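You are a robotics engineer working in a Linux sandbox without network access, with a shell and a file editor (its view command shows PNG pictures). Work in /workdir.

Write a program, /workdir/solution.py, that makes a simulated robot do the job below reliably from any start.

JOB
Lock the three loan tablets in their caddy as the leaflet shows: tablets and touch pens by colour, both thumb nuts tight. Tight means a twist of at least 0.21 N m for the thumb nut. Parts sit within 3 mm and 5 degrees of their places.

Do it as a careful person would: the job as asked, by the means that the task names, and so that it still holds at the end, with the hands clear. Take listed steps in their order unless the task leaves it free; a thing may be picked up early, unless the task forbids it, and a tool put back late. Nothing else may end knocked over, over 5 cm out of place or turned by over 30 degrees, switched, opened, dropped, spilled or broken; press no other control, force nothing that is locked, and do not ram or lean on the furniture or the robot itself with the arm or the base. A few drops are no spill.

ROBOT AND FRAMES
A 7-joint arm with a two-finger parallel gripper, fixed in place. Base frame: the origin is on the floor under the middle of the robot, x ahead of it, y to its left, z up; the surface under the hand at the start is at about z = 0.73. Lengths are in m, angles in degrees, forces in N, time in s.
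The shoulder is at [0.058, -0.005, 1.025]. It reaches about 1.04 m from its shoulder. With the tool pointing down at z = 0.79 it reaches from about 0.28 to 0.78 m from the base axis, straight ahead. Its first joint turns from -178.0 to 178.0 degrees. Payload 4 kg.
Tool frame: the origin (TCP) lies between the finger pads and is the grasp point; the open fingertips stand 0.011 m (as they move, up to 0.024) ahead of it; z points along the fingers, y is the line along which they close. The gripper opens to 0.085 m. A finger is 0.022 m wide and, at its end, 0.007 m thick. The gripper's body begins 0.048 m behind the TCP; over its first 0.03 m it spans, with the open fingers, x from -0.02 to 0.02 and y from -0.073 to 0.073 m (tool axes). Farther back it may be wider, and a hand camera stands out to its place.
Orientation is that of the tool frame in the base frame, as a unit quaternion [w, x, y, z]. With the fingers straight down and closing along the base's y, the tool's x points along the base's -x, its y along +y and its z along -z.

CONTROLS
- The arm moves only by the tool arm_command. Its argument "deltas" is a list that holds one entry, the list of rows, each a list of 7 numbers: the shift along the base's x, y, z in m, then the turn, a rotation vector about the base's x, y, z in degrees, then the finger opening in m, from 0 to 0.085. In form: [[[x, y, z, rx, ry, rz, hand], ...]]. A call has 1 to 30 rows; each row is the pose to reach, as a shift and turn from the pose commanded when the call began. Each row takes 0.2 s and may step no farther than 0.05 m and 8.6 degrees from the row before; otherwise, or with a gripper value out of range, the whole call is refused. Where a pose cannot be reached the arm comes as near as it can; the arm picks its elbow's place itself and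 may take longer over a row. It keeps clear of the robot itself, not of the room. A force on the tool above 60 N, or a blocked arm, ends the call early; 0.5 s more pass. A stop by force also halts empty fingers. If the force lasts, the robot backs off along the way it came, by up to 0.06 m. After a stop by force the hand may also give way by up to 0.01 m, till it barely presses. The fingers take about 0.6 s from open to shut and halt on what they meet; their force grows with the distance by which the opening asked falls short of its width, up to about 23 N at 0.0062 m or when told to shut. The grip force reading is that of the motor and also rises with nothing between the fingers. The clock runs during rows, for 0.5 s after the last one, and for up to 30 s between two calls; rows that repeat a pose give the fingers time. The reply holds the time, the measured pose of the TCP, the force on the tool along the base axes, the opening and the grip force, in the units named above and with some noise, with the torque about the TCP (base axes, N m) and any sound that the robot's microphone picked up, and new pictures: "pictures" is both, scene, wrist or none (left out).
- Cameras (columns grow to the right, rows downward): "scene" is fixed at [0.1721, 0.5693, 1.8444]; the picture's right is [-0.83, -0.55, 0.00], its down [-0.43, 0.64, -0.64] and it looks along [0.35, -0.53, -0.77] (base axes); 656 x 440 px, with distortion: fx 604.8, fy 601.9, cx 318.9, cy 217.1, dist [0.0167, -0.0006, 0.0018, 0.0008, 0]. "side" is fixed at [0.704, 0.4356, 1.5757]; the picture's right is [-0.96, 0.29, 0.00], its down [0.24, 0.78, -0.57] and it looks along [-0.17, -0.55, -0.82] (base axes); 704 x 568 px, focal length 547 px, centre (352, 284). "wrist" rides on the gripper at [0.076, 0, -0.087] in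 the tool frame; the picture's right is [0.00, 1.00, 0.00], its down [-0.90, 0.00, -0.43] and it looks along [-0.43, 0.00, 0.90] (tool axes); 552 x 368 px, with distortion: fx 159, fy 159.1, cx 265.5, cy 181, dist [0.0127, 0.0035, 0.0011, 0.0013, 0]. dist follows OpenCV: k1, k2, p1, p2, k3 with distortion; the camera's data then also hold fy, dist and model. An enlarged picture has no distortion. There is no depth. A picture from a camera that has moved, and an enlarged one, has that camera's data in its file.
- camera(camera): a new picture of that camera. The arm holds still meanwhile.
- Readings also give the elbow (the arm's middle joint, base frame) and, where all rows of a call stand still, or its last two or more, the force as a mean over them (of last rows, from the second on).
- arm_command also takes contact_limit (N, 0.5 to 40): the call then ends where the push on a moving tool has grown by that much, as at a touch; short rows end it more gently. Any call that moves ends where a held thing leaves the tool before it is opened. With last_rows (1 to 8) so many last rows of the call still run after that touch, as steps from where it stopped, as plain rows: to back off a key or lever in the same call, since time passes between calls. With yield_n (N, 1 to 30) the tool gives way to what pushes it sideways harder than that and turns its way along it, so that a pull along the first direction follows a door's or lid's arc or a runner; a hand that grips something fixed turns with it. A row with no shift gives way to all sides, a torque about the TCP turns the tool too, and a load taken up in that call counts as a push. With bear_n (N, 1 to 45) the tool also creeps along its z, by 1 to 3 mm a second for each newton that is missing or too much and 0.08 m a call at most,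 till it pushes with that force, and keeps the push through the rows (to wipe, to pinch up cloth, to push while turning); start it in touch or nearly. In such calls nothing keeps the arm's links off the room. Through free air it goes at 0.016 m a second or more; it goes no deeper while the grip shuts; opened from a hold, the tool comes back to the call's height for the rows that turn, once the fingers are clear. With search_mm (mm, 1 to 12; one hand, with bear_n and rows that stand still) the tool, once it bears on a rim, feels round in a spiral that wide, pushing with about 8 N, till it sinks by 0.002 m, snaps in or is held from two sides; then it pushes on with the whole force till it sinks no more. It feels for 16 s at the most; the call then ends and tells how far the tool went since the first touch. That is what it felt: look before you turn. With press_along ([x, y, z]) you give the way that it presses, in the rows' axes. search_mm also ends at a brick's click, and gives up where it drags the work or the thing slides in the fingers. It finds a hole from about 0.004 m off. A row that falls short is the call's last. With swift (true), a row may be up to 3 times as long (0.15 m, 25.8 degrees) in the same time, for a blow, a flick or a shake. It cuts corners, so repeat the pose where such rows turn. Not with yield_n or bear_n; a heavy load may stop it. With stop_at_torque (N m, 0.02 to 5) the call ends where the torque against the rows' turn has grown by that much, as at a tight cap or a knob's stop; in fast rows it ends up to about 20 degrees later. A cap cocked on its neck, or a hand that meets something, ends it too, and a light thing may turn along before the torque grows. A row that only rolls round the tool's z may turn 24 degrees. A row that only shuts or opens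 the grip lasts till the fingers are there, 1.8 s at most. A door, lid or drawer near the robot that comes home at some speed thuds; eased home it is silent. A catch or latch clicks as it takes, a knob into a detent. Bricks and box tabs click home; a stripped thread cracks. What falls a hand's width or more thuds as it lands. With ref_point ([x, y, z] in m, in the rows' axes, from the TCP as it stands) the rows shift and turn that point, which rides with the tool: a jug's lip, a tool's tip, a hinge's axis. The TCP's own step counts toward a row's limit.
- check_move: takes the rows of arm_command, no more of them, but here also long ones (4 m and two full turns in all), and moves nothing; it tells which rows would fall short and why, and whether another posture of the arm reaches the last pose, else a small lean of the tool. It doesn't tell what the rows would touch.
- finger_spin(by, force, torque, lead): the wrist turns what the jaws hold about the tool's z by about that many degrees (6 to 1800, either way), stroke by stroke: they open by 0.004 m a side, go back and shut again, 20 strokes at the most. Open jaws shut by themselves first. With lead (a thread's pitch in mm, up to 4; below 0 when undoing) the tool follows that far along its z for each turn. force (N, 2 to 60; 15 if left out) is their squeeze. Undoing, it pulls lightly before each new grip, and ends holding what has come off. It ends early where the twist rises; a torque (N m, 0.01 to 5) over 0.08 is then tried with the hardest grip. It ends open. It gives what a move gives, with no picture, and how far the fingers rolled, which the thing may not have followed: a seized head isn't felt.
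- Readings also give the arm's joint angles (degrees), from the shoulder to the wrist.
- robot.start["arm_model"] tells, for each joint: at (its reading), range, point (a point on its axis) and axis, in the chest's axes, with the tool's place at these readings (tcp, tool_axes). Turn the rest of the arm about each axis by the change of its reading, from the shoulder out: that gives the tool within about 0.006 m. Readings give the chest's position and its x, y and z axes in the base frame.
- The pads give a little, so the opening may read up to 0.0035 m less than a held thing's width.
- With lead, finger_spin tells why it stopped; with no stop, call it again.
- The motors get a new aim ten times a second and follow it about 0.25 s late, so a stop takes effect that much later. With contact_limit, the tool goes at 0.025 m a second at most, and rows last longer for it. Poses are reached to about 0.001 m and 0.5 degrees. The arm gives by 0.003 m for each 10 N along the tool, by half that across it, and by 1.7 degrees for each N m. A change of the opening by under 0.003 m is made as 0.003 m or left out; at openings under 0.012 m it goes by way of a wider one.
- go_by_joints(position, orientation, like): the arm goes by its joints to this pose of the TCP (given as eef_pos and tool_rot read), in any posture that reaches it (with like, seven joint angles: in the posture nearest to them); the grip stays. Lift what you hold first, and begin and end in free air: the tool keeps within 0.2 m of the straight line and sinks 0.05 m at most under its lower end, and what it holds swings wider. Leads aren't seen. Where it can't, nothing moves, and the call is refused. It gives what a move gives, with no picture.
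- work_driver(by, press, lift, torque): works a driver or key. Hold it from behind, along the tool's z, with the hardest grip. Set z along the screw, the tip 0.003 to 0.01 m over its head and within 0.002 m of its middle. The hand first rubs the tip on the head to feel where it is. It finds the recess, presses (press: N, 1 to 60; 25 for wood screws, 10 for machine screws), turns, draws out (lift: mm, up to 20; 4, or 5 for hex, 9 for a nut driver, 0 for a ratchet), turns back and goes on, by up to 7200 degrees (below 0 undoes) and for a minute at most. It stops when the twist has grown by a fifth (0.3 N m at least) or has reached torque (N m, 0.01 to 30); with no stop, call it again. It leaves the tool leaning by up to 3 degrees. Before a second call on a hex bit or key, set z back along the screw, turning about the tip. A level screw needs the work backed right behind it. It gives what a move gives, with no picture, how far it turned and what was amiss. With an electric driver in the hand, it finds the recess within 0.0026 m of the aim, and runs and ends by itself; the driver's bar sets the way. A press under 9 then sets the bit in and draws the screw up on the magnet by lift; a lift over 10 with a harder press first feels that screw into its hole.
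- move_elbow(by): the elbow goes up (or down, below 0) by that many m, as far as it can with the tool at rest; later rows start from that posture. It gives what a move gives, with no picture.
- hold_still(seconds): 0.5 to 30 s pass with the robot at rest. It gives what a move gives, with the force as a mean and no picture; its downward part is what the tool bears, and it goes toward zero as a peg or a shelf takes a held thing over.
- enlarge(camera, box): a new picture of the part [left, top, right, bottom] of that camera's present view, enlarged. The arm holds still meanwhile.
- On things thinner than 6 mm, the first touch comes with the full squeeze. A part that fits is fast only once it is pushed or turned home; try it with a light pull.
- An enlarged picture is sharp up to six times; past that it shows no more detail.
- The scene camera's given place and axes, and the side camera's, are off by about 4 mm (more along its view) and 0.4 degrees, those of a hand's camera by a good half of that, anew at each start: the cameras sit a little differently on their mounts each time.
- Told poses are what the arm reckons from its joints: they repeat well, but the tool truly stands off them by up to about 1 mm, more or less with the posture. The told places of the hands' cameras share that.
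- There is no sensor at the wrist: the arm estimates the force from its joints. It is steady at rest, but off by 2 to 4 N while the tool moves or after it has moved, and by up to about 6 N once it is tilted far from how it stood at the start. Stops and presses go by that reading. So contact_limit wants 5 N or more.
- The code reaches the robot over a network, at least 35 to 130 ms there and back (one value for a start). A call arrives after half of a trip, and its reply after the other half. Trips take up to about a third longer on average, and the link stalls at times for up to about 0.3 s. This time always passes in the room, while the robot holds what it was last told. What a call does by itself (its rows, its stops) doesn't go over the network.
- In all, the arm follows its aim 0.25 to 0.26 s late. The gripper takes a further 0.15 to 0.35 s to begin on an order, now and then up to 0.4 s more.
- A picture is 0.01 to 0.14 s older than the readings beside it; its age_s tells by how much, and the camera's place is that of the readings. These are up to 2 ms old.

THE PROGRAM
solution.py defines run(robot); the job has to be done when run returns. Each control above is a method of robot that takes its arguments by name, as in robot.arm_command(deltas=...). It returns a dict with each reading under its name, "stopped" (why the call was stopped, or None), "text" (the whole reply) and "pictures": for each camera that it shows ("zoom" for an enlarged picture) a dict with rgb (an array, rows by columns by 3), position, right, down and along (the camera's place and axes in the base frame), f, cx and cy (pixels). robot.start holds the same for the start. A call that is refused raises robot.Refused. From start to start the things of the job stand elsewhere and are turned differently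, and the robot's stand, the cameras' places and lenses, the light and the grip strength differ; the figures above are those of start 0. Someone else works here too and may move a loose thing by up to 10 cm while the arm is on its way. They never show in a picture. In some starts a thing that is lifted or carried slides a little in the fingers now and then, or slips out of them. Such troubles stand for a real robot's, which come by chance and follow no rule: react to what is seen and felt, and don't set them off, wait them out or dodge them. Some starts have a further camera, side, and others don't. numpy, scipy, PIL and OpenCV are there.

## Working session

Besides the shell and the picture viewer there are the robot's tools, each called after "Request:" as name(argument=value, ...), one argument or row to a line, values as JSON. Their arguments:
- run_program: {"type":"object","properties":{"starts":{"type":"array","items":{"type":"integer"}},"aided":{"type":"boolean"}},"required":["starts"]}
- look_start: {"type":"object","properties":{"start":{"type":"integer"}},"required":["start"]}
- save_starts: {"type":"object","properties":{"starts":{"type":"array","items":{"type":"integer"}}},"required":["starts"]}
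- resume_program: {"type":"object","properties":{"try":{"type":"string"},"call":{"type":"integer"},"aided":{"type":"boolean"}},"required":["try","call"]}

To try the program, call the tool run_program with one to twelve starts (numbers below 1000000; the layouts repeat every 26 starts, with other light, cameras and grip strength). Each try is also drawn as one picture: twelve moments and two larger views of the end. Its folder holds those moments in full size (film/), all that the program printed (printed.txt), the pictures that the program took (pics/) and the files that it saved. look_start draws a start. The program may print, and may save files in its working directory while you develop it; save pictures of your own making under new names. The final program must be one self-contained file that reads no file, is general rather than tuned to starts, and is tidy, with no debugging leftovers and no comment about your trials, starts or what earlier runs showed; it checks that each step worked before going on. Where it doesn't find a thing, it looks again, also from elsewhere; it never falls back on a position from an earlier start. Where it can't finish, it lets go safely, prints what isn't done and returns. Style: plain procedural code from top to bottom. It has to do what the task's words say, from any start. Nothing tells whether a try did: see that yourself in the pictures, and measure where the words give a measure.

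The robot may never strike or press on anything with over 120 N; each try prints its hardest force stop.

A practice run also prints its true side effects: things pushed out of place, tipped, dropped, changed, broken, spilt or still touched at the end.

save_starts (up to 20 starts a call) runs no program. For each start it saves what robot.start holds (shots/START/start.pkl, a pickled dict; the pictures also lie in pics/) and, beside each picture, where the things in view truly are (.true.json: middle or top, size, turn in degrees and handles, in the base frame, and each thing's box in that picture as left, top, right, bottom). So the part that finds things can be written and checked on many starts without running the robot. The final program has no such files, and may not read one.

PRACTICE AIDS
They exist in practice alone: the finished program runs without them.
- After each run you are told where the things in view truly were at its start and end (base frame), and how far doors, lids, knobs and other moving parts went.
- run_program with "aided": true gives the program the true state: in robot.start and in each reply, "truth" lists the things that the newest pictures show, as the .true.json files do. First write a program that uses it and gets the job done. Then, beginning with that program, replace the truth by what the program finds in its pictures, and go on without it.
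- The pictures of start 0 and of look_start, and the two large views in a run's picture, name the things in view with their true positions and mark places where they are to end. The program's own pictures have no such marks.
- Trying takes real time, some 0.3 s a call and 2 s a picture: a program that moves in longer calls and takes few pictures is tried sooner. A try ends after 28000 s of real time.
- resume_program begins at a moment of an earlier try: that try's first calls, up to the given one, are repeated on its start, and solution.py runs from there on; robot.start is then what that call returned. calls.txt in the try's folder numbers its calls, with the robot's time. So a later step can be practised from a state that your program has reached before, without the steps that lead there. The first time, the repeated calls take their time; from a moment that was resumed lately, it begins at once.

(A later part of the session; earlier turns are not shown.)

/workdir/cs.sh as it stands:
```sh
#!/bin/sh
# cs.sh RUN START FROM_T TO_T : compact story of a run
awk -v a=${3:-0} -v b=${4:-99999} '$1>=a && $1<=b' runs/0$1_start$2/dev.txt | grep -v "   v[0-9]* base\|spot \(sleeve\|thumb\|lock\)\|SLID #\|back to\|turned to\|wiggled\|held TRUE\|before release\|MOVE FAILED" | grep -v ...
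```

Request:
run_program(
  starts=[272,273,274,275,276,277,278,279,280,281,282,283],
)

```text
start 272: the program ran to its end; ended at 1731 s after 640 calls; force stops 0; side effects: none; picture: runs/067_start272/film.png
truly, at the start (base frame, m): caddy base middle [0.529, -0.148, 0.815], turned -92.0 degrees; loan tablet middle [0.605, 0.133, 0.803], turned -90.0 degrees; loan tablet middle [0.605, 0.165, 0.803], turned -90.0 degrees; loan tablet middle [0.605, 0.198, 0.803], turned -90.0 degrees; divider middle [0.605, 0.23, 0.776], turned -90.0 degrees; divider middle [0.605, 0.257, 0.776], turned -90.0 degrees; divider middle [0.605, 0.284, 0.776], turned -90.0 degrees; divider middle [0.605, 0.311, 0.776], turned -90.0 degrees; touch pen middle [0.63, 0.37, 0.789], turned -90.0 degrees; touch pen middle [0.67, 0.37, 0.789], turned -90.0 degrees; touch pen middle [0.71, 0.37, 0.789], turned -90.0 degrees; lock bar middle [0.527, 0.004, 0.736], turned -2.0 degrees; spacer sleeve middle [0.416, 0.306, 0.748], turned 99.0 degrees; spacer sleeve middle [0.724, 0.011, 0.748], turned -133.0 degrees; thumb nut middle [0.352, -0.005, 0.737], turned -142.0 degrees; thumb nut middle [0.576, 0.074, 0.737], turned 155.0 degrees
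truly, at the end (base frame, m): caddy base middle [0.527, -0.148, 0.815], turned -92.0 degrees; loan tablet middle [0.542, -0.148, 0.805], turned -92.0 degrees; loan tablet middle [0.541, -0.188, 0.805], turned -92.0 degrees; loan tablet middle [0.543, -0.108, 0.805], turned -92.0 degrees; divider middle [0.542, -0.128, 0.778], turned -92.0 degrees; divider middle [0.541, -0.168, 0.778], turned -92.0 degrees; divider middle [0.543, -0.088, 0.778], turned -92.0 degrees; divider middle [0.539, -0.208, 0.778], turned -92.0 degrees; touch pen middle [0.412, -0.184, 0.791], turned -122.0 degrees; touch pen middle [0.415, -0.104, 0.791], turned -137.0 degrees; touch pen middle [0.414, -0.144, 0.791], turned -122.0 degrees; lock bar middle [0.541, -0.148, 0.882], turned -92.0 degrees; spacer sleeve middle [0.544, -0.06, 0.858], turned 54.0 degrees; spacer sleeve middle [0.539, -0.236, 0.858], turned -164.0 degrees; thumb nut middle [0.544, -0.06, 0.895], turned -126.0 degrees; thumb nut middle [0.539, -0.236, 0.895], turned 97.0 degrees
Done: the tablets are locked in their caddy.

start 273: the program ran to its end; ended at 1780 s after 658 calls; force stops 0; side effects: none; picture: runs/067_start273/film.png
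truly, at the start (base frame, m): caddy base middle [0.656, -0.109, 0.815], turned -91.0 degrees; loan tablet middle [0.655, 0.183, 0.803], turned -90.0 degrees; loan tablet middle [0.655, 0.215, 0.803], turned -90.0 degrees; loan tablet middle [0.655, 0.248, 0.803], turned -90.0 degrees; divider middle [0.655, 0.28, 0.776], turned -90.0 degrees; divider middle [0.655, 0.307, 0.776], turned -90.0 degrees; divider middle [0.655, 0.334, 0.776], turned -90.0 degrees; divider middle [0.655, 0.361, 0.776], turned -90.0 degrees; touch pen middle [0.68, 0.42, 0.789], turned -90.0 degrees; touch pen middle [0.72, 0.42, 0.789], turned -90.0 degrees; touch pen middle [0.76, 0.42, 0.789], turned -90.0 degrees; lock bar middle [0.703, 0.034, 0.736], turned 2.0 degrees; spacer sleeve middle [0.605, 0.416, 0.748], turned 63.0 degrees; spacer sleeve middle [0.614, 0.127, 0.748], turned -135.0 degrees; thumb nut middle [0.529, 0.126, 0.737], turned 39.0 degrees; thumb nut middle [0.536, 0.068, 0.737], turned -92.0 degrees
truly, at the end (base frame, m): caddy base middle [0.657, -0.109, 0.815], turned -91.0 degrees; loan tablet middle [0.67, -0.11, 0.805], turned -91.0 degrees; loan tablet middle [0.671, -0.15, 0.805], turned -91.0 degrees; loan tablet middle [0.672, -0.069, 0.805], turned -91.0 degrees; divider middle [0.671, -0.09, 0.778], turned -91.0 degrees; divider middle [0.67, -0.13, 0.778], turned -91.0 degrees; divider middle [0.671, -0.049, 0.778], turned -91.0 degrees; divider middle [0.669, -0.169, 0.778], turned -91.0 degrees; touch pen middle [0.542, -0.147, 0.791], turned -123.0 degrees; touch pen middle [0.543, -0.067, 0.791], turned -121.0 degrees; touch pen middle [0.542, -0.107, 0.791], turned -108.0 degrees; lock bar middle [0.671, -0.11, 0.882], turned -91.0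 degrees; spacer sleeve middle [0.669, -0.198, 0.858], turned 9.0 degrees; spacer sleeve middle [0.672, -0.022, 0.858], turned -159.0 degrees; thumb nut middle [0.672, -0.022, 0.895], turned 30.0 degrees; thumb nut middle [0.669, -0.198, 0.895], turned -113.0 degrees
divider: it did not come up flat between the fingers (stopped in row 11: the held thing left the tool; the commanded pose is now the measured one)
teal tablet: it did not come up flat between the fingers (stopped in row 12: the held thing left the tool; the commanded pose is now the measured one)
Done: the tablets are locked in their caddy.

start 274: the program ran to its end; ended at 1713 s after 611 calls; force stops 0; side effects: none; picture: runs/067_start274/film.png
truly, at the start (base frame, m): caddy base middle [0.619, -0.227, 0.815], turned -85.0 degrees; loan tablet middle [0.605, 0.083, 0.803], turned -90.0 degrees; loan tablet middle [0.605, 0.115, 0.803], turned -90.0 degrees; loan tablet middle [0.605, 0.148, 0.803], turned -90.0 degrees; divider middle [0.605, 0.18, 0.776], turned -90.0 degrees; divider middle [0.605, 0.207, 0.776], turned -90.0 degrees; divider middle [0.605, 0.234, 0.776], turned -90.0 degrees; divider middle [0.605, 0.261, 0.776], turned -90.0 degrees; touch pen middle [0.63, 0.32, 0.789], turned -90.0 degrees; touch pen middle [0.67, 0.32, 0.789], turned -90.0 degrees; touch pen middle [0.71, 0.32, 0.789], turned -90.0 degrees; lock bar middle [0.347, -0.109, 0.736], turned -105.0 degrees; spacer sleeve middle [0.46, 0.092, 0.748], turned 105.0 degrees; spacer sleeve middle [0.76, 0.302, 0.748], turned -162.0 degrees; thumb nut middle [0.431, -0.007, 0.737], turned 101.0 degrees; thumb nut middle [0.615, -0.001, 0.737], turned 102.0 degrees
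truly, at the end (base frame, m): caddy base middle [0.619, -0.227, 0.815], turned -85.0 degrees; loan tablet middle [0.634, -0.225, 0.805], turned -85.0 degrees; loan tablet middle [0.637, -0.266, 0.805], turned -85.0 degrees; loan tablet middle [0.63, -0.186, 0.805], turned -85.0 degrees; divider middle [0.631, -0.205, 0.778], turned -85.0 degrees; divider middle [0.635, -0.245, 0.778], turned -85.0 degrees; divider middle [0.627, -0.166, 0.778], turned -85.0 degrees; divider middle [0.638, -0.285, 0.778], turned -85.0 degrees; touch pen middle [0.509, -0.276, 0.791], turned -116.0 degrees; touch pen middle [0.502, -0.196, 0.791], turned -130.0 degrees; touch pen middle [0.506, -0.236, 0.791], turned -115.0 degrees; lock bar middle [0.633, -0.226, 0.882], turned -85.0 degrees; spacer sleeve middle [0.64, -0.313, 0.858], turned 65.0 degrees; spacer sleeve middle [0.625, -0.138, 0.858], turned 157.0 degrees; thumb nut middle [0.625, -0.138, 0.895], turned 98.0 degrees; thumb nut middle [0.641, -0.313, 0.895], turned 92.0 degrees
Done: the tablets are locked in their caddy.

start 275: the program ran to its end; ended at 793 s after 304 calls; force stops 0; side effects: none; picture: runs/067_start275/film.png
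truly, at the start (base frame, m): caddy base middle [0.525, -0.494, 0.815], turned -99.0 degrees; loan tablet middle [0.605, -0.217, 0.803], turned -90.0 degrees; loan tablet middle [0.605, -0.185, 0.803], turned -90.0 degrees; loan tablet middle [0.605, -0.152, 0.803], turned -90.0 degrees; divider middle [0.605, -0.12, 0.776], turned -90.0 degrees; divider middle [0.605, -0.093, 0.776], turned -90.0 degrees; divider middle [0.605, -0.066, 0.776], turned -90.0 degrees; divider middle [0.605, -0.039, 0.776], turned -90.0 degrees; touch pen middle [0.63, 0.02, 0.789], turned -90.0 degrees; touch pen middle [0.67, 0.02, 0.789], turned -90.0 degrees; touch pen middle [0.71, 0.02, 0.789], turned -90.0 degrees; lock bar middle [0.459, -0.325, 0.736], turned 5.0 degrees; spacer sleeve middle [0.858, 0.036, 0.748], turned -175.0 degrees; spacer sleeve middle [0.36, -0.156, 0.748], turned 80.0 degrees; thumb nut middle [0.421, -0.237, 0.737], turned -68.0 degrees; thumb nut middle [0.62, -0.312, 0.737], turned -21.0 degrees
truly, at the end (base frame, m): caddy base middle [0.525, -0.494, 0.815], turned -99.0 degrees; loan tablet middle [0.539, -0.496, 0.805], turned -99.0 degrees; loan tablet middle [0.533, -0.536, 0.805], turned -99.0 degrees; loan tablet middle [0.545, -0.457, 0.805], turned -99.0 degrees; divider middle [0.542, -0.477, 0.778], turned -99.0 degrees; divider middle [0.536, -0.516, 0.778], turned -99.0 degrees; divider middle [0.548, -0.437, 0.778], turned -99.0 degrees; divider middle [0.53, -0.555, 0.778], turned -99.0 degrees; touch pen middle [0.63, 0.02, 0.789], turned -90.0 degrees; touch pen middle [0.67, 0.02, 0.789], turned -90.0 degrees; touch pen middle [0.71, 0.02, 0.789], turned -90.0 degrees; lock bar middle [0.459, -0.325, 0.736], turned 5.0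 degrees; spacer sleeve middle [0.858, 0.036, 0.748], turned -175.0 degrees; spacer sleeve middle [0.36, -0.156, 0.748], turned 80.0 degrees; thumb nut middle [0.421, -0.237, 0.737], turned -68.0 degrees; thumb nut middle [0.62, -0.312, 0.737], turned -21.0 degrees
yellow tablet: there is no room or reach to grip it
yellow tablet: there is no room or reach to grip it
Stopped at yellow tablet: there is no room or reach to grip it.
Not done: yellow tablet, pink touch pen, teal touch pen, yellow touch pen, sleeve, sleeve, lock bar, thumb nut, thumb nut

start 276: the program ran to its end; ended at 1779 s after 640 calls; force stops 0; side effects: none; picture: runs/067_start276/film.png
truly, at the start (base frame, m): caddy base middle [0.586, -0.032, 0.815], turned -79.0 degrees; loan tablet middle [0.605, 0.233, 0.803], turned -90.0 degrees; loan tablet middle [0.605, 0.265, 0.803], turned -90.0 degrees; loan tablet middle [0.605, 0.298, 0.803], turned -90.0 degrees; divider middle [0.605, 0.33, 0.776], turned -90.0 degrees; divider middle [0.605, 0.357, 0.776], turned -90.0 degrees; divider middle [0.605, 0.384, 0.776], turned -90.0 degrees; divider middle [0.605, 0.411, 0.776], turned -90.0 degrees; touch pen middle [0.63, 0.47, 0.789], turned -90.0 degrees; touch pen middle [0.67, 0.47, 0.789], turned -90.0 degrees; touch pen middle [0.71, 0.47, 0.789], turned -90.0 degrees; lock bar middle [0.607, 0.155, 0.736], turned -2.0 degrees; spacer sleeve middle [0.362, 0.32, 0.748], turned -59.0 degrees; spacer sleeve middle [0.595, 0.447, 0.748], turned 127.0 degrees; thumb nut middle [0.426, 0.226, 0.737], turned 112.0 degrees; thumb nut middle [0.395, 0.157, 0.737], turned -88.0 degrees
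truly, at the end (base frame, m): caddy base middle [0.587, -0.031, 0.815], turned -79.0 degrees; loan tablet middle [0.601, -0.029, 0.805], turned -79.0 degrees; loan tablet middle [0.608, -0.068, 0.805], turned -79.0 degrees; loan tablet middle [0.592, 0.01, 0.805], turned -79.0 degrees; divider middle [0.597, -0.009, 0.778], turned -79.0 degrees; divider middle [0.604, -0.048, 0.778], turned -79.0 degrees; divider middle [0.589, 0.03, 0.778], turned -79.0 degrees; divider middle [0.611, -0.088, 0.778], turned -79.0 degrees; touch pen middle [0.483, -0.092, 0.791], turned -115.0 degrees; touch pen middle [0.467, -0.014, 0.791], turned -139.0 degrees; touch pen middle [0.475, -0.053, 0.791], turned -94.0 degrees; lock bar middle [0.6, -0.029, 0.882], turned -79.0 degrees; spacer sleeve middle [0.584, 0.058, 0.858], turned -104.0 degrees; spacer sleeve middle [0.617, -0.116, 0.858], turned 12.0 degrees; thumb nut middle [0.617, -0.115, 0.895], turned 72.0 degrees; thumb nut middle [0.584, 0.058, 0.895], turned -99.0 degrees
Done: the tablets are locked in their caddy.

start 277: the program ran to its end; ended at 1662 s after 615 calls; force stops 0; side effects: none; picture: runs/067_start277/film.png
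truly, at the start (base frame, m): caddy base middle [0.685, -0.126, 0.815], turned -90.0 degrees; loan tablet middle [0.655, 0.133, 0.803], turned -90.0 degrees; loan tablet middle [0.655, 0.165, 0.803], turned -90.0 degrees; loan tablet middle [0.655, 0.198, 0.803], turned -90.0 degrees; divider middle [0.655, 0.23, 0.776], turned -90.0 degrees; divider middle [0.655, 0.257, 0.776], turned -90.0 degrees; divider middle [0.655, 0.284, 0.776], turned -90.0 degrees; divider middle [0.655, 0.311, 0.776], turned -90.0 degrees; touch pen middle [0.68, 0.37, 0.789], turned -90.0 degrees; touch pen middle [0.72, 0.37, 0.789], turned -90.0 degrees; touch pen middle [0.76, 0.37, 0.789], turned -90.0 degrees; lock bar middle [0.393, -0.067, 0.736], turned -113.0 degrees; spacer sleeve middle [0.427, 0.286, 0.748], turned -51.0 degrees; spacer sleeve middle [0.576, 0.361, 0.748], turned -63.0 degrees; thumb nut middle [0.557, 0.015, 0.737], turned -100.0 degrees; thumb nut middle [0.684, 0.078, 0.737], turned -6.0 degrees
truly, at the end (base frame, m): caddy base middle [0.686, -0.126, 0.815], turned -90.0 degrees; loan tablet middle [0.7, -0.127, 0.805], turned -90.0 degrees; loan tablet middle [0.7, -0.166, 0.805], turned -90.0 degrees; loan tablet middle [0.7, -0.087, 0.805], turned -90.0 degrees; divider middle [0.7, -0.106, 0.778], turned -90.0 degrees; divider middle [0.7, -0.147, 0.778], turned -90.0 degrees; divider middle [0.7, -0.066, 0.778], turned -90.0 degrees; divider middle [0.699, -0.186, 0.778], turned -90.0 degrees; touch pen middle [0.572, -0.165, 0.791], turned -121.0 degrees; touch pen middle [0.572, -0.086, 0.791], turned -135.0 degrees; touch pen middle [0.572, -0.126, 0.791], turned -120.0 degrees; lock bar middle [0.7, -0.126, 0.882], turned -90.0 degrees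; spacer sleeve middle [0.7, -0.038, 0.858], turned -98.0 degrees; spacer sleeve middle [0.699, -0.215, 0.858], turned -109.0 degrees; thumb nut middle [0.699, -0.215, 0.895], turned -150.0 degrees; thumb nut middle [0.7, -0.039, 0.895], turned 3.0 degrees
lock bar: it is no longer where it was
Done: the tablets are locked in their caddy.

start 278: the program ran to its end; ended at 2486 s after 1029 calls; force stops 0; side effects: none; picture: runs/067_start278/film.png
truly, at the start (base frame, m): caddy base middle [0.267, -0.657, 0.815], turned -130.0 degrees; loan tablet middle [0.487, -0.44, 0.803], turned -135.0 degrees; loan tablet middle [0.51, -0.417, 0.803], turned -135.0 degrees; loan tablet middle [0.532, -0.394, 0.803], turned -135.0 degrees; divider middle [0.555, -0.371, 0.776], turned -135.0 degrees; divider middle [0.574, -0.352, 0.776], turned -135.0 degrees; divider middle [0.594, -0.333, 0.776], turned -135.0 degrees; divider middle [0.613, -0.314, 0.776], turned -135.0 degrees; touch pen middle [0.672, -0.29, 0.789], turned -135.0 degrees; touch pen middle [0.7, -0.318, 0.789], turned -135.0 degrees; touch pen middle [0.728, -0.346, 0.789], turned -135.0 degrees; lock bar middle [0.332, -0.502, 0.736], turned -50.0 degrees; spacer sleeve middle [0.675, -0.476, 0.748], turned 174.0 degrees; spacer sleeve middle [0.768, -0.484, 0.748], turned -100.0 degrees; thumb nut middle [0.218, -0.335, 0.737], turned -102.0 degrees; thumb nut middle [0.445, -0.528, 0.737], turned -124.0 degrees
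truly, at the end (base frame, m): caddy base middle [0.267, -0.657, 0.815], turned -130.0 degrees; loan tablet middle [0.278, -0.667, 0.805], turned -130.0 degrees; loan tablet middle [0.251, -0.696, 0.805], turned -130.0 degrees; loan tablet middle [0.303, -0.636, 0.805], turned -130.0 degrees; divider middle [0.291, -0.651, 0.778], turned -130.0 degrees; divider middle [0.264, -0.681, 0.778], turned -130.0 degrees; divider middle [0.316, -0.62, 0.778], turned -130.0 degrees; divider middle [0.238, -0.712, 0.778], turned -130.0 degrees; touch pen middle [0.154, -0.614, 0.791], turned -146.0 degrees; touch pen middle [0.206, -0.553, 0.791], turned -160.0 degrees; touch pen middle [0.186, -0.583, 0.791], turned -141.0 degrees; lock bar middle [0.281, -0.67, 0.894], turned -133.0 degrees; spacer sleeve middle [0.221, -0.733, 0.858], turned 132.0 degrees; spacer sleeve middle [0.334, -0.599, 0.858], turned -64.0 degrees; thumb nut middle [0.229, -0.431, 0.737], turned -101.0 degrees; thumb nut middle [0.221, -0.733, 0.897], turned 84.0 degrees
thumb nut: the arm was stopped on its way (stopped in row 8: the held thing left the tool; the commanded pose is now the measured one)
thumb nut: it does not go in
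thumb nut: the arm was stopped on its way (stopped in row 9: the held thing left the tool; the commanded pose is now the measured one)
thumb nut: it does not go in
thumb nut: it does not go in
thumb nut: it does not go in
thumb nut: it does not go in
thumb nut: it does not go in
thumb nut: it does not go in
thumb nut: it does not go in
thumb nut: it does not go in
thumb nut: it does not go in
thumb nut: it has left the fingers
thumb nut: it does not go in
Stopped at thumb nut: it does not stay in its place.
Not done: thumb nut

start 279: the program ran to its end; ended at 1628 s after 602 calls; force stops 0; side effects: none; picture: runs/067_start279/film.png
truly, at the start (base frame, m): caddy base middle [0.629, -0.184, 0.815], turned -90.0 degrees; loan tablet middle [0.655, 0.133, 0.803], turned -90.0 degrees; loan tablet middle [0.655, 0.165, 0.803], turned -90.0 degrees; loan tablet middle [0.655, 0.198, 0.803], turned -90.0 degrees; divider middle [0.655, 0.23, 0.776], turned -90.0 degrees; divider middle [0.655, 0.257, 0.776], turned -90.0 degrees; divider middle [0.655, 0.284, 0.776], turned -90.0 degrees; divider middle [0.655, 0.311, 0.776], turned -90.0 degrees; touch pen middle [0.68, 0.37, 0.789], turned -90.0 degrees; touch pen middle [0.72, 0.37, 0.789], turned -90.0 degrees; touch pen middle [0.76, 0.37, 0.789], turned -90.0 degrees; lock bar middle [0.683, -0.012, 0.736], turned -169.0 degrees; spacer sleeve middle [0.573, 0.073, 0.748], turned 163.0 degrees; spacer sleeve middle [0.413, 0.128, 0.748], turned -74.0 degrees; thumb nut middle [0.485, -0.033, 0.737], turned -138.0 degrees; thumb nut middle [0.504, 0.04, 0.737], turned -71.0 degrees
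truly, at the end (base frame, m): caddy base middle [0.629, -0.184, 0.815], turned -90.0 degrees; loan tablet middle [0.644, -0.185, 0.805], turned -90.0 degrees; loan tablet middle [0.643, -0.224, 0.805], turned -90.0 degrees; loan tablet middle [0.643, -0.145, 0.805], turned -90.0 degrees; divider middle [0.643, -0.164, 0.778], turned -90.0 degrees; divider middle [0.643, -0.204, 0.778], turned -90.0 degrees; divider middle [0.643, -0.124, 0.778], turned -90.0 degrees; divider middle [0.643, -0.244, 0.778], turned -90.0 degrees; touch pen middle [0.516, -0.224, 0.791], turned -120.0 degrees; touch pen middle [0.515, -0.144, 0.791], turned -135.0 degrees; touch pen middle [0.516, -0.184, 0.791], turned -120.0 degrees; lock bar middle [0.643, -0.184, 0.882], turned 90.0 degrees; spacer sleeve middle [0.643, -0.273, 0.858], turned 124.0 degrees; spacer sleeve middle [0.644, -0.097, 0.858], turned -104.0 degrees; thumb nut middle [0.644, -0.097, 0.895], turned -143.0 degrees; thumb nut middle [0.643, -0.273, 0.895], turned -98.0 degrees
Done: the tablets are locked in their caddy.

start 280: the program ran to its end; ended at 1657 s after 611 calls; force stops 0; side effects: none; picture: runs/067_start280/film.png
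truly, at the start (base frame, m): caddy base middle [0.61, -0.18, 0.815], turned -85.0 degrees; loan tablet middle [0.655, 0.133, 0.803], turned -90.0 degrees; loan tablet middle [0.655, 0.165, 0.803], turned -90.0 degrees; loan tablet middle [0.655, 0.198, 0.803], turned -90.0 degrees; divider middle [0.655, 0.23, 0.776], turned -90.0 degrees; divider middle [0.655, 0.257, 0.776], turned -90.0 degrees; divider middle [0.655, 0.284, 0.776], turned -90.0 degrees; divider middle [0.655, 0.311, 0.776], turned -90.0 degrees; touch pen middle [0.68, 0.37, 0.789], turned -90.0 degrees; touch pen middle [0.72, 0.37, 0.789], turned -90.0 degrees; touch pen middle [0.76, 0.37, 0.789], turned -90.0 degrees; lock bar middle [0.698, 0.0, 0.736], turned 164.0 degrees; spacer sleeve middle [0.546, 0.082, 0.748], turned -83.0 degrees; spacer sleeve middle [0.807, 0.133, 0.748], turned -124.0 degrees; thumb nut middle [0.378, -0.083, 0.737], turned -57.0 degrees; thumb nut middle [0.65, 0.074, 0.737], turned 101.0 degrees
truly, at the end (base frame, m): caddy base middle [0.61, -0.18, 0.815], turned -85.0 degrees; loan tablet middle [0.624, -0.179, 0.805], turned -85.0 degrees; loan tablet middle [0.626, -0.219, 0.805], turned -85.0 degrees; loan tablet middle [0.619, -0.139, 0.805], turned -85.0 degrees; divider middle [0.622, -0.159, 0.778], turned -85.0 degrees; divider middle [0.625, -0.199, 0.778], turned -85.0 degrees; divider middle [0.618, -0.119, 0.778], turned -85.0 degrees; divider middle [0.629, -0.239, 0.778], turned -85.0 degrees; touch pen middle [0.5, -0.231, 0.791], turned -115.0 degrees; touch pen middle [0.492, -0.151, 0.791], turned -131.0 degrees; touch pen middle [0.496, -0.19, 0.791], turned -115.0 degrees; lock bar middle [0.624, -0.18, 0.882], turned 95.0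 degrees; spacer sleeve middle [0.616, -0.091, 0.858], turned -109.0 degrees; spacer sleeve middle [0.631, -0.266, 0.858], turned -149.0 degrees; thumb nut middle [0.616, -0.091, 0.895], turned -47.0 degrees; thumb nut middle [0.632, -0.267, 0.895], turned 85.0 degrees
Done: the tablets are locked in their caddy.

start 281: the program ran to its end; ended at 1960 s after 713 calls; force stops 0; side effects: none; picture: runs/067_start281/film.png
truly, at the start (base frame, m): caddy base middle [0.58, -0.17, 0.815], turned -91.0 degrees; loan tablet middle [0.605, 0.133, 0.803], turned -90.0 degrees; loan tablet middle [0.605, 0.165, 0.803], turned -90.0 degrees; loan tablet middle [0.605, 0.198, 0.803], turned -90.0 degrees; divider middle [0.605, 0.23, 0.776], turned -90.0 degrees; divider middle [0.605, 0.257, 0.776], turned -90.0 degrees; divider middle [0.605, 0.284, 0.776], turned -90.0 degrees; divider middle [0.605, 0.311, 0.776], turned -90.0 degrees; touch pen middle [0.63, 0.37, 0.789], turned -90.0 degrees; touch pen middle [0.67, 0.37, 0.789], turned -90.0 degrees; touch pen middle [0.71, 0.37, 0.789], turned -90.0 degrees; lock bar middle [0.608, 0.035, 0.736], turned -1.0 degrees; spacer sleeve middle [0.559, 0.394, 0.748], turned -142.0 degrees; spacer sleeve middle [0.435, 0.211, 0.748], turned 100.0 degrees; thumb nut middle [0.412, 0.114, 0.737], turned 48.0 degrees; thumb nut middle [0.514, -0.026, 0.737], turned -72.0 degrees
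truly, at the end (base frame, m): caddy base middle [0.578, -0.17, 0.815], turned -92.0 degrees; loan tablet middle [0.593, -0.171, 0.805], turned -92.0 degrees; loan tablet middle [0.592, -0.211, 0.805], turned -92.0 degrees; loan tablet middle [0.594, -0.131, 0.805], turned -92.0 degrees; divider middle [0.593, -0.15, 0.778], turned -92.0 degrees; divider middle [0.592, -0.191, 0.778], turned -92.0 degrees; divider middle [0.594, -0.11, 0.778], turned -92.0 degrees; divider middle [0.59, -0.23, 0.778], turned -92.0 degrees; touch pen middle [0.464, -0.206, 0.791], turned -124.0 degrees; touch pen middle [0.465, -0.126, 0.791], turned -141.0 degrees; touch pen middle [0.465, -0.166, 0.791], turned -122.0 degrees; lock bar middle [0.593, -0.171, 0.882], turned -92.0 degrees; spacer sleeve middle [0.59, -0.259, 0.858], turned 140.0 degrees; spacer sleeve middle [0.595, -0.082, 0.858], turned 67.0 degrees; thumb nut middle [0.595, -0.083, 0.895], turned 78.0 degrees; thumb nut middle [0.589, -0.259, 0.895], turned -133.0 degrees
pink touch pen: it does not go in
thumb nut: the arm was stopped on its way (stopped in row 14: the held thing left the tool; the commanded pose is now the measured one)
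Done: the tablets are locked in their caddy.

start 282: the program ran to its end; ended at 2231 s after 810 calls; force stops 0; side effects: none; picture: runs/067_start282/film.png
truly, at the start (base frame, m): caddy base middle [0.591, -0.489, 0.815], turned -93.0 degrees; loan tablet middle [0.605, -0.217, 0.803], turned -90.0 degrees; loan tablet middle [0.605, -0.185, 0.803], turned -90.0 degrees; loan tablet middle [0.605, -0.152, 0.803], turned -90.0 degrees; divider middle [0.605, -0.12, 0.776], turned -90.0 degrees; divider middle [0.605, -0.093, 0.776], turned -90.0 degrees; divider middle [0.605, -0.066, 0.776], turned -90.0 degrees; divider middle [0.605, -0.039, 0.776], turned -90.0 degrees; touch pen middle [0.63, 0.02, 0.789], turned -90.0 degrees; touch pen middle [0.67, 0.02, 0.789], turned -90.0 degrees; touch pen middle [0.71, 0.02, 0.789], turned -90.0 degrees; lock bar middle [0.643, -0.349, 0.736], turned -180.0 degrees; spacer sleeve middle [0.772, -0.056, 0.748], turned -27.0 degrees; spacer sleeve middle [0.747, -0.097, 0.748], turned -163.0 degrees; thumb nut middle [0.371, -0.42, 0.737], turned 27.0 degrees; thumb nut middle [0.442, -0.324, 0.737], turned -81.0 degrees
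truly, at the end (base frame, m): caddy base middle [0.591, -0.488, 0.815], turned -93.0 degrees; loan tablet middle [0.605, -0.489, 0.805], turned -93.0 degrees; loan tablet middle [0.603, -0.529, 0.805], turned -93.0 degrees; loan tablet middle [0.607, -0.449, 0.805], turned -93.0 degrees; divider middle [0.606, -0.469, 0.778], turned -93.0 degrees; divider middle [0.604, -0.509, 0.778], turned -93.0 degrees; divider middle [0.608, -0.429, 0.778], turned -93.0 degrees; divider middle [0.601, -0.548, 0.778], turned -93.0 degrees; touch pen middle [0.475, -0.521, 0.791], turned -93.0 degrees; touch pen middle [0.48, -0.441, 0.791], turned -131.0 degrees; touch pen middle [0.477, -0.482, 0.791], turned -93.0 degrees; lock bar middle [0.606, -0.489, 0.882], turned 87.0 degrees; spacer sleeve middle [0.61, -0.4, 0.858], turned -52.0 degrees; spacer sleeve middle [0.6, -0.577, 0.858], turned 91.0 degrees; thumb nut middle [0.61, -0.401, 0.895], turned 62.0 degrees; thumb nut middle [0.6, -0.577, 0.895], turned -166.0 degrees
sleeve: the arm was stopped on its way (stopped in row 6: the held thing left the tool; the commanded pose is now the measured one)
Done: the tablets are locked in their caddy.

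start 283: the program ran to its end; ended at 2226 s after 862 calls; force stops 0; side effects: none; picture: runs/067_start283/film.png
truly, at the start (base frame, m): caddy base middle [0.54, -0.167, 0.815], turned -90.0 degrees; loan tablet middle [0.605, 0.133, 0.803], turned -90.0 degrees; loan tablet middle [0.605, 0.165, 0.803], turned -90.0 degrees; loan tablet middle [0.605, 0.198, 0.803], turned -90.0 degrees; divider middle [0.605, 0.23, 0.776], turned -90.0 degrees; divider middle [0.605, 0.257, 0.776], turned -90.0 degrees; divider middle [0.605, 0.284, 0.776], turned -90.0 degrees; divider middle [0.605, 0.311, 0.776], turned -90.0 degrees; touch pen middle [0.63, 0.37, 0.789], turned -90.0 degrees; touch pen middle [0.67, 0.37, 0.789], turned -90.0 degrees; touch pen middle [0.71, 0.37, 0.789], turned -90.0 degrees; lock bar middle [0.639, -0.002, 0.736], turned 9.0 degrees; spacer sleeve middle [0.363, 0.293, 0.748], turned -54.0 degrees; spacer sleeve middle [0.813, 0.34, 0.748], turned -77.0 degrees; thumb nut middle [0.308, 0.062, 0.737], turned 41.0 degrees; thumb nut middle [0.456, 0.069, 0.737], turned 96.0 degrees
truly, at the end (base frame, m): caddy base middle [0.54, -0.167, 0.815], turned -90.0 degrees; loan tablet middle [0.554, -0.167, 0.805], turned -90.0 degrees; loan tablet middle [0.554, -0.207, 0.805], turned -90.0 degrees; loan tablet middle [0.554, -0.127, 0.805], turned -90.0 degrees; divider middle [0.554, -0.147, 0.778], turned -90.0 degrees; divider middle [0.554, -0.187, 0.778], turned -90.0 degrees; divider middle [0.554, -0.107, 0.778], turned -90.0 degrees; divider middle [0.554, -0.227, 0.778], turned -90.0 degrees; touch pen middle [0.426, -0.206, 0.791], turned -122.0 degrees; touch pen middle [0.427, -0.126, 0.791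], turned -135.0 degrees; touch pen middle [0.426, -0.166, 0.791], turned -162.0 degrees; lock bar middle [0.554, -0.168, 0.882], turned -90.0 degrees; spacer sleeve middle [0.555, -0.079, 0.858], turned -116.0 degrees; spacer sleeve middle [0.554, -0.255, 0.858], turned -143.0 degrees; thumb nut middle [0.555, -0.079, 0.895], turned 157.0 degrees; thumb nut middle [0.554, -0.255, 0.895], turned 59.0 degrees
teal touch pen: the arm was stopped on its way (stopped in row 9: the held thing left the tool; the commanded pose is now the measured one)
thumb nut: it did not come up flat between the fingers (stopped in row 7: the held thing left the tool; the commanded pose is now the measured one)
thumb nut: the arm fell short of its pose
thumb nut: the arm fell short of its pose
thumb nut: the arm fell short of its pose
thumb nut: the arm fell short of its pose
thumb nut: the arm fell short of its pose
thumb nut: the arm fell short of its pose
thumb nut: the arm fell short of its pose
Done: the tablets are locked in their caddy.
```

```bash
cd /workdir; sh cs.sh 67 275 650 800 200
```

```text
 655.5 v72 spot stray [([-70, -352, 75], 0.24), ([-67, -342, 76], 0.21), ([-67, -342, 76], 0.21)] cpu 9.9
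 678.7 v76 stray tablet [ -70.5 -352.6 75.4] axis [ 0.2 0. -57.3] 0.84 0.53 
 691.8 v80 sleeve [2.1 0.2 0. 0. ] 1.00 
 747.1 v87 sleeve [-0.2 -1. 0. 0. ] 0.94 
 751.2 v88 lock bar [ 0.4 -1.6 0. 0.1] 0.97 
 754.7 v89 thumb nut [ 1.4 -1.4 0. 0. ] 1.00 
 758.4 v90 thumb nut [-0.2 -1.1 0. 0. ] 1.00 
 758.4 PRINT yellow tablet: there is no room or reach to grip it
 785.3 v91 stray tablet [ -71.4 -351.2 75.3] axis [ 0.2 1.1 -57.3] 0.77 0.42 
 785.3 PRINT yellow tablet: there is no room or reach to grip it
 793.4 PRINT Stopped at yellow tablet: there is no room or reach to grip it.
 793.4 PRINT Not done: yellow tablet, pink touch pen, teal touch pen, yellow touch pen, sleeve, sleeve, lock bar, thumb nut, thumb nut
 793.4 END
```

```bash
cd /workdir && grep -n "INSTALL" runs/067_start278/dev.txt | tail -8; sh cs.sh 67 278 1150 1750 190 | head -120
```

```text
174: 734.8 INSTALL tablet pink [ 0. 40.] call 294
177: 737.2 INSTALL tablet teal [0. 0.] call 297
180: 739.1 INSTALL tablet yellow [  0. -40.] call 300
183: 741.1 INSTALL sleeve None [  0. -88.] call 303
213: 848.6 INSTALL sleeve None [ 0. 88.] call 342
230: 921.2 INSTALL lock bar None [0. 0.] call 369
247: 979.2 INSTALL thumb nut None [  0. -88.] call 394
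366:1450.6 INSTALL thumb nut None [ 0. 88.] call 565
1439.9 SLIP True
1446.8 after release 
1450.6 v109 thumb nut [ 0.5 -0.4 0. -0. ] 0.67 
1450.6 v109 thumb nut [-6.5 -0.4 0. -0. ] 0.69 
1450.6 v109 thumb nut [-4.5 -5.3 0. -0. ] 0.67 
1450.6 v109 thumb nut [ 0.5 -7.4 0. -0. ] 0.69 
1450.6 v109 thumb nut [ 7.5 -0.4 0. -0. ] 0.69 
1450.6 v109 thumb nut [ 5.4 4.6 0. -0. ] 0.67 
1450.6 v109 thumb nut [ 0.5 6.6 0. -0. ] 0.67 
1450.6 v109 thumb nut [-4.5 4.6 0. -0. ] 0.69 
1450.6 INSTALL thumb nut None [ 0. 88.] call 565
1457.2 v110 thumb nut [-0.4 -0.2 0. 0. ] 1.00 
1457.2 grip (0, 0.0115, 0, 0) 300 0 ease 4.0
1462.9 v111 thumb nut [0.5 0.1 0. 0. ] 1.00 
1468.7 taken gap 0.0292 hold [-0.4 0. 0.5] F 19.8 call 573
1480.9 held q [-64.4, 55.3, 3.7, 36.7, -2.9, 88.2, 26.3]
1484.6 #580 arm_command ["stopped in row 9: the force on the tool changed by as much as was asked; 
1484.6 lowered, left 11.1 [-0.1 -0.5] F [0.1, 0.4, 2.7] call 580
1493.2 #582 arm_command ["stopped in row 7: the force on the tool changed by as much as was asked; 
1493.2 lowered, left 11.4 [0.3 0.2] F [-0.8, 0.2, 1.1] call 582
1501.6 #584 arm_command ["stopped in row 6: the force on the tool changed by as much as was asked; 
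1501.6 lowered, left 11.3 [0.2 0.7] F [-1.0, 1.3, 3.2] call 584
1501.6 PRINT thumb nut: it does not go in
1505.8 PUT BACK
1522.9 lowered, left 0.4 [0.2 0.2] F [-1.1, -1.6, 2.5] call 591
1536.1 v113 thumb nut [ 0.5 -1. 0. 0. ] 1.00 
1546.4 v114 stray thumb nut [-263.1 -149.6 6.4] axis [ 0.1 -1. 57.3] 0.82 0.82 
1546.4 grip (0, 0.0115, 0, 0) 300 0 ease 4.0
1553.8 v118 thumb nut [ 0. -0.1 0. 0. ] 1.00 
1559.4 taken gap 0.0287 hold [-0.1 0. -0.4] F 19.6 call 612
1568.5 SOUND #615 ['heard: thud']
1568.5 #615 arm_command ['heard: thud', 'stopped in row 9: the held thing left the tool; 
1568.5 PRINT thumb nut: the arm was stopped on its way (stopped in row 9: the held thing left the tool; 
1592.6 v123 thumb nut [ 0.3 -0.3 0. 0. ] 1.00 
1602.9 v124 stray thumb nut [-172.8 -184.7 6.6] axis [ 1.6 -0.3 57.3] 0.82 0.82 
1602.9 grip (0, 0.0115, 0, 0) 300 0 ease 4.0
1610.5 v128 thumb nut [0.3 0.1 0. 0. ] 1.00 
1616.6 taken gap 0.0296 hold [0.5 0. 0.1] F 19.8 call 644
1628.0 held q [-65.8, 55.4, -0.5, 36.5, 0.3, 88.1, 25.0]
1631.9 #651 arm_command ["stopped in row 10: the force on the tool changed by as much as was asked; 
1631.9 lowered, left 10.6 [-0.3 -0.1] F [0.7, -1.3, 3.7] call 651
1640.5 #653 arm_command ["stopped in row 7: the force on the tool changed by as much as was asked; 
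1640.5 lowered, left 13.9 [0.4 0. ] F [-1.2, -0.6, 1.2] call 653
1648.8 #655 arm_command ["stopped in row 6: the force on the tool changed by as much as was asked; 
1648.8 lowered, left 12.5 [-0.2 -0.2] F [1.7, -2.3, 1.4] call 655
1648.8 PRINT thumb nut: it does not go in
1652.8 PUT BACK
1669.0 lowered, left 0.3 [-0.5 -0.3] F [2.7, 0.0, 2.6] call 662
1681.8 v130 thumb nut [-0.7 -0.4 0. 0. ] 1.00 
1692.1 v131 stray thumb nut [-172.6 -185.2 6.4] axis [ 0.6 -0.9 57.3] 0.78 0.78 
1692.1 grip (0, 0.0115, 0, 0) 300 0 ease 4.0
1699.3 v135 thumb nut [0.2 0.2 0. 0. ] 1.00 
1705.1 taken gap 0.0292 hold [-0.6 0. 0.3] F 20.5 call 683
1716.6 held q [-65.7, 55.2, -0.2, 36.9, 0.0, 88.0, 25.3]
1720.2 #690 arm_command ["stopped in row 9: the force on the tool changed by as much as was asked; 
1720.2 lowered, left 11.7 [-0.1 -0.4] F [-2.6, 0.0, 2.7] call 690
1728.9 #692 arm_command ["stopped in row 7: the force on the tool changed by as much as was asked; 
1728.9 lowered, left 11.2 [ 1.4 -0.4] F [1.2, -0.8, 3.3] call 692
1737.2 #694 arm_command ["stopped in row 6: the force on the tool changed by as much as was asked; 
1737.2 lowered, left 11.5 [-0.4 1. ] F [-0.7, -0.2, 4.0] call 694
1737.2 PRINT thumb nut: it does not go in
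1741.5 PUT BACK
```

```bash
cd /workdir && sed -n 230,300p runs/067_start278/dev.txt | cut -c1-200; echo; awk '$1>=570 && $1<=660' runs/067_start275/dev.txt | cut -c1-170
```

```text
 921.2 INSTALL lock bar None [0. 0.] call 369
 923.8    v85 lock bar [-0.   0.1  0.   0. ] 0.93 
 923.8   grip (8, 0.0095, 0, 0) 180 180 ease 3.9
 929.3    v86 lock bar [ 0.2 -0.3  0.  -0. ] 0.70 
 935.0   taken gap 0.024 hold [-0.4  0.   0.1] F 19.6 call 377
 947.7    v87 base [ 0.  -0.1  0.3 -0. ] 0.96
 947.7    held  q [-67.3, 59.9, 7.9, 27.1, -0.1, 89.1, -59.6]
 952.2    lowered, left -0.0 [-0.2  0.4] F [0.6, 1.2, 2.6] call 384
 958.8    wiggled, left 0.5 True [0.6, 0.0, 2.1]
 961.2    #386 arm_command ["stopped in row 9: the force on the tool changed by as much as was asked; the commanded pose now lies on the row's line, as far along as the tool got"]
 961.2    lowered, left 12.4 [ 0.3 -0. ] F [0.4, -0.4, 3.3] call 386
 967.7    wiggled, left -1.3 True [-1.6, -0.5, 0.4]
 969.5    lowered, left 0.4 [-0.2  0.3] F [0.0, -0.4, 0.2] call 388
 969.5    before release 
 974.2    after release 
 979.2    v88 base [ 0.4  0.1 -0.2  0. ] 0.95
 979.2    v89 lock bar [ 0.4 -0.5  0.3  0. ] 0.79 
 979.2 INSTALL thumb nut None [  0. -88.] call 394
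 983.2    v90 thumb nut [-0.1  0.   0.   0. ] 1.00 
 983.2   grip (16, 0.0115, 0, 0) 300 0 ease 3.9
 989.1    v91 thumb nut [ 0.3 -0.   0.   0. ] 0.66 
 994.9   taken gap 0.0299 hold [0.1 0.  0.2] F 19.6 call 402
1000.4    #404 arm_command ['stopped in row 8: the held thing left the tool; the commanded pose is now the measured one']
1000.4    MOVE FAILED the arm was stopped on its way (stopped in row 8: the held thing left the tool; the commanded pose is now the measured one) off [ -0.1   0.4 -69.8] [-0.  -0.   0.1] q [-56.7, 43.
1000.4 PRINT thumb nut: the arm was stopped on its way (stopped in row 8: the held thing left the tool; the commanded pose is now the measured one)
1016.9    v92 thumb nut [0. 0. 0. 0.] 0.00 
1016.9    v92 thumb nut [0. 0. 0. 0.] 0.00 
1016.9    v92 thumb nut [0. 0. 0. 0.] 0.00 
1016.9    v92 thumb nut [0. 0. 0. 0.] 0.00 
1016.9    v92 thumb nut [0. 0. 0. 0.] 0.00 
1016.9    v92 thumb nut [0. 0. 0. 0.] 0.00 
1016.9    v92 thumb nut [0. 0. 0. 0.] 0.00 
1016.9    v92 thumb nut [0. 0. 0. 0.] 0.00 
1016.9    v92 thumb nut [0. 0. 0. 0.] 0.00 
1016.9    v92 spot thumb nut [(0.0, [351, -575])]
1022.3    v93 base [ 0.1  0.  -0.1 -0. ] 0.94
1022.3    v94 thumb nut [-2.7  1.5  0.  -0. ] 0.17 
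1022.3    v94 thumb nut [-3.2  1.6  0.  -0. ] 0.19 
1022.3    v94 thumb nut [-1.2  2.7  0.  -0. ] 0.14 
1022.3    v94 thumb nut [-3.4  3.8  0.  -0. ] 0.14 
1022.3    v94 thumb nut [ 2.1  2.5  0.  -0. ] 0.17 
1022.3    v94 thumb nut [ 4.3  1.5  0.  -0. ] 0.17 
1022.3    v94 thumb nut [ 1.8 -3.3  0.  -0. ] 0.11 
1022.3    v94 thumb nut [-3.6 -3.5  0.  -0. ] 0.11 
1022.3    v94 thumb nut [-0.6 -3.5  0.  -0. ] 0.14 
1028.1    v95 spot thumb nut [(0.96, [351, -572])]
1030.4    v96 thumb nut [-0.6 -0.3  0.   0. ] 1.00 
1040.9    v97 stray thumb nut [  -1.1 -222.5    6.1] axis [ 0.5  0.5 57.3] 0.85 0.64 
1061.0   PRESS (array([ -22.6, -219.2,   37.3]), -18, np.float64(44.0)) to [  27.2 -194.2    7. ] 0 SLID TO [  26.9 -194.5    3.8] cpu 0.8
1066.4    v101 thumb nut [-0.6 -2.4  0.  -0. ] 0.14 
1066.4    v101 thumb nut [-2.9 -5.4  0.  -0. ] 0.12 
1066.4    v101 thumb nut [ 2.2 -2.6  0.  -0. ] 0.06 
1066.4    v101 thumb nut [-2.3 -1.4  0.  -0. ] 0.04 
1066.4    v101 thumb nut [ 0.6  0.1  0.  -0. ] 0.08 
1066.4    v101 thumb nut [ 1.1 -2.1  0.  -0. ] 0.15 
1066.4    v101 thumb nut [-1.   2.9 -0.  -0. ] 0.15 
1066.4    v101 thumb nut [ 3.4  2.4  0.  -0. ] 0.15 
1066.4    v101 thumb nut [-0.8 -0.5  0.  -0. ] 0.12 
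1066.4    v101 spot thumb nut [(0.93, [386, -586])]
1077.9    v102 stray thumb nut [  33.1 -206.2    7. ] axis [-1.8 -0.3 57.3] 0.85 0.85 
1077.9   grip (16, 0.0115, 0, 0) 255 0 ease 3.9
1085.6    v106 thumb nut [0.3 0.5 0.  0. ] 0.64 
1092.4   taken gap 0.0299 hold [0.9 0.  2.7] F 19.6 call 450
1104.3    v107 base [-0.3  0.1 -0.   0. ] 0.92
1104.3    held  q [-81.7, 61.4, 3.2, 25.0, -13.8, 82.0, 43.0]
1109.0    lowered, left -0.2 [-0.  -0.3] F [0.5, 0.3, 0.9] call 457
1115.6    wiggled, left 0.2 True [0.4, 0.9, 0.8]
1116.8    lowered, left 0.2 [-0.1  0.2] F [0.4, 0.7, 1.0] call 459
1116.8   stroke [10, -80]
1121.4    turned to -80 h 6.7 - 0.39 [-0.4, 1.3, 2.5] 0.0299  q [-67, 63, 27, 26, -13, 81, -42]
1127.9    back to 10 [0.  0.3 6. ] [0.3, -0.2, 1.6]  q [-83, 65, 0, 22, -13, 84, 53] [0.1001, -0.3788, 1.203]

 576.5    v56 stray tablet [ -63.7 -358.9  112.8] axis [ 29.8 -11.7 -47.5] 0.14 0.09 
 589.6    v60 stray tablet [ -69.6 -353.1  105.3] axis [-27.2   6.7  50. ] 0.15 0.10 
 608.3    v64 spot stray [([-169, -151, 166], 0.03), ([35, -143, 123], 0.02), ([-136, -307, 114], 0.01)] cpu 5.2
 633.1    v68 spot stray [([98, 370, 118], 0.03), ([2, -246, 163], 0.0), ([17, -214, 182], 0.0)] cpu 4.4
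 655.5    v72 spot stray [([-70, -352, 75], 0.24), ([-67, -342, 76], 0.21), ([-67, -342, 76], 0.21)] cpu 9.9
```

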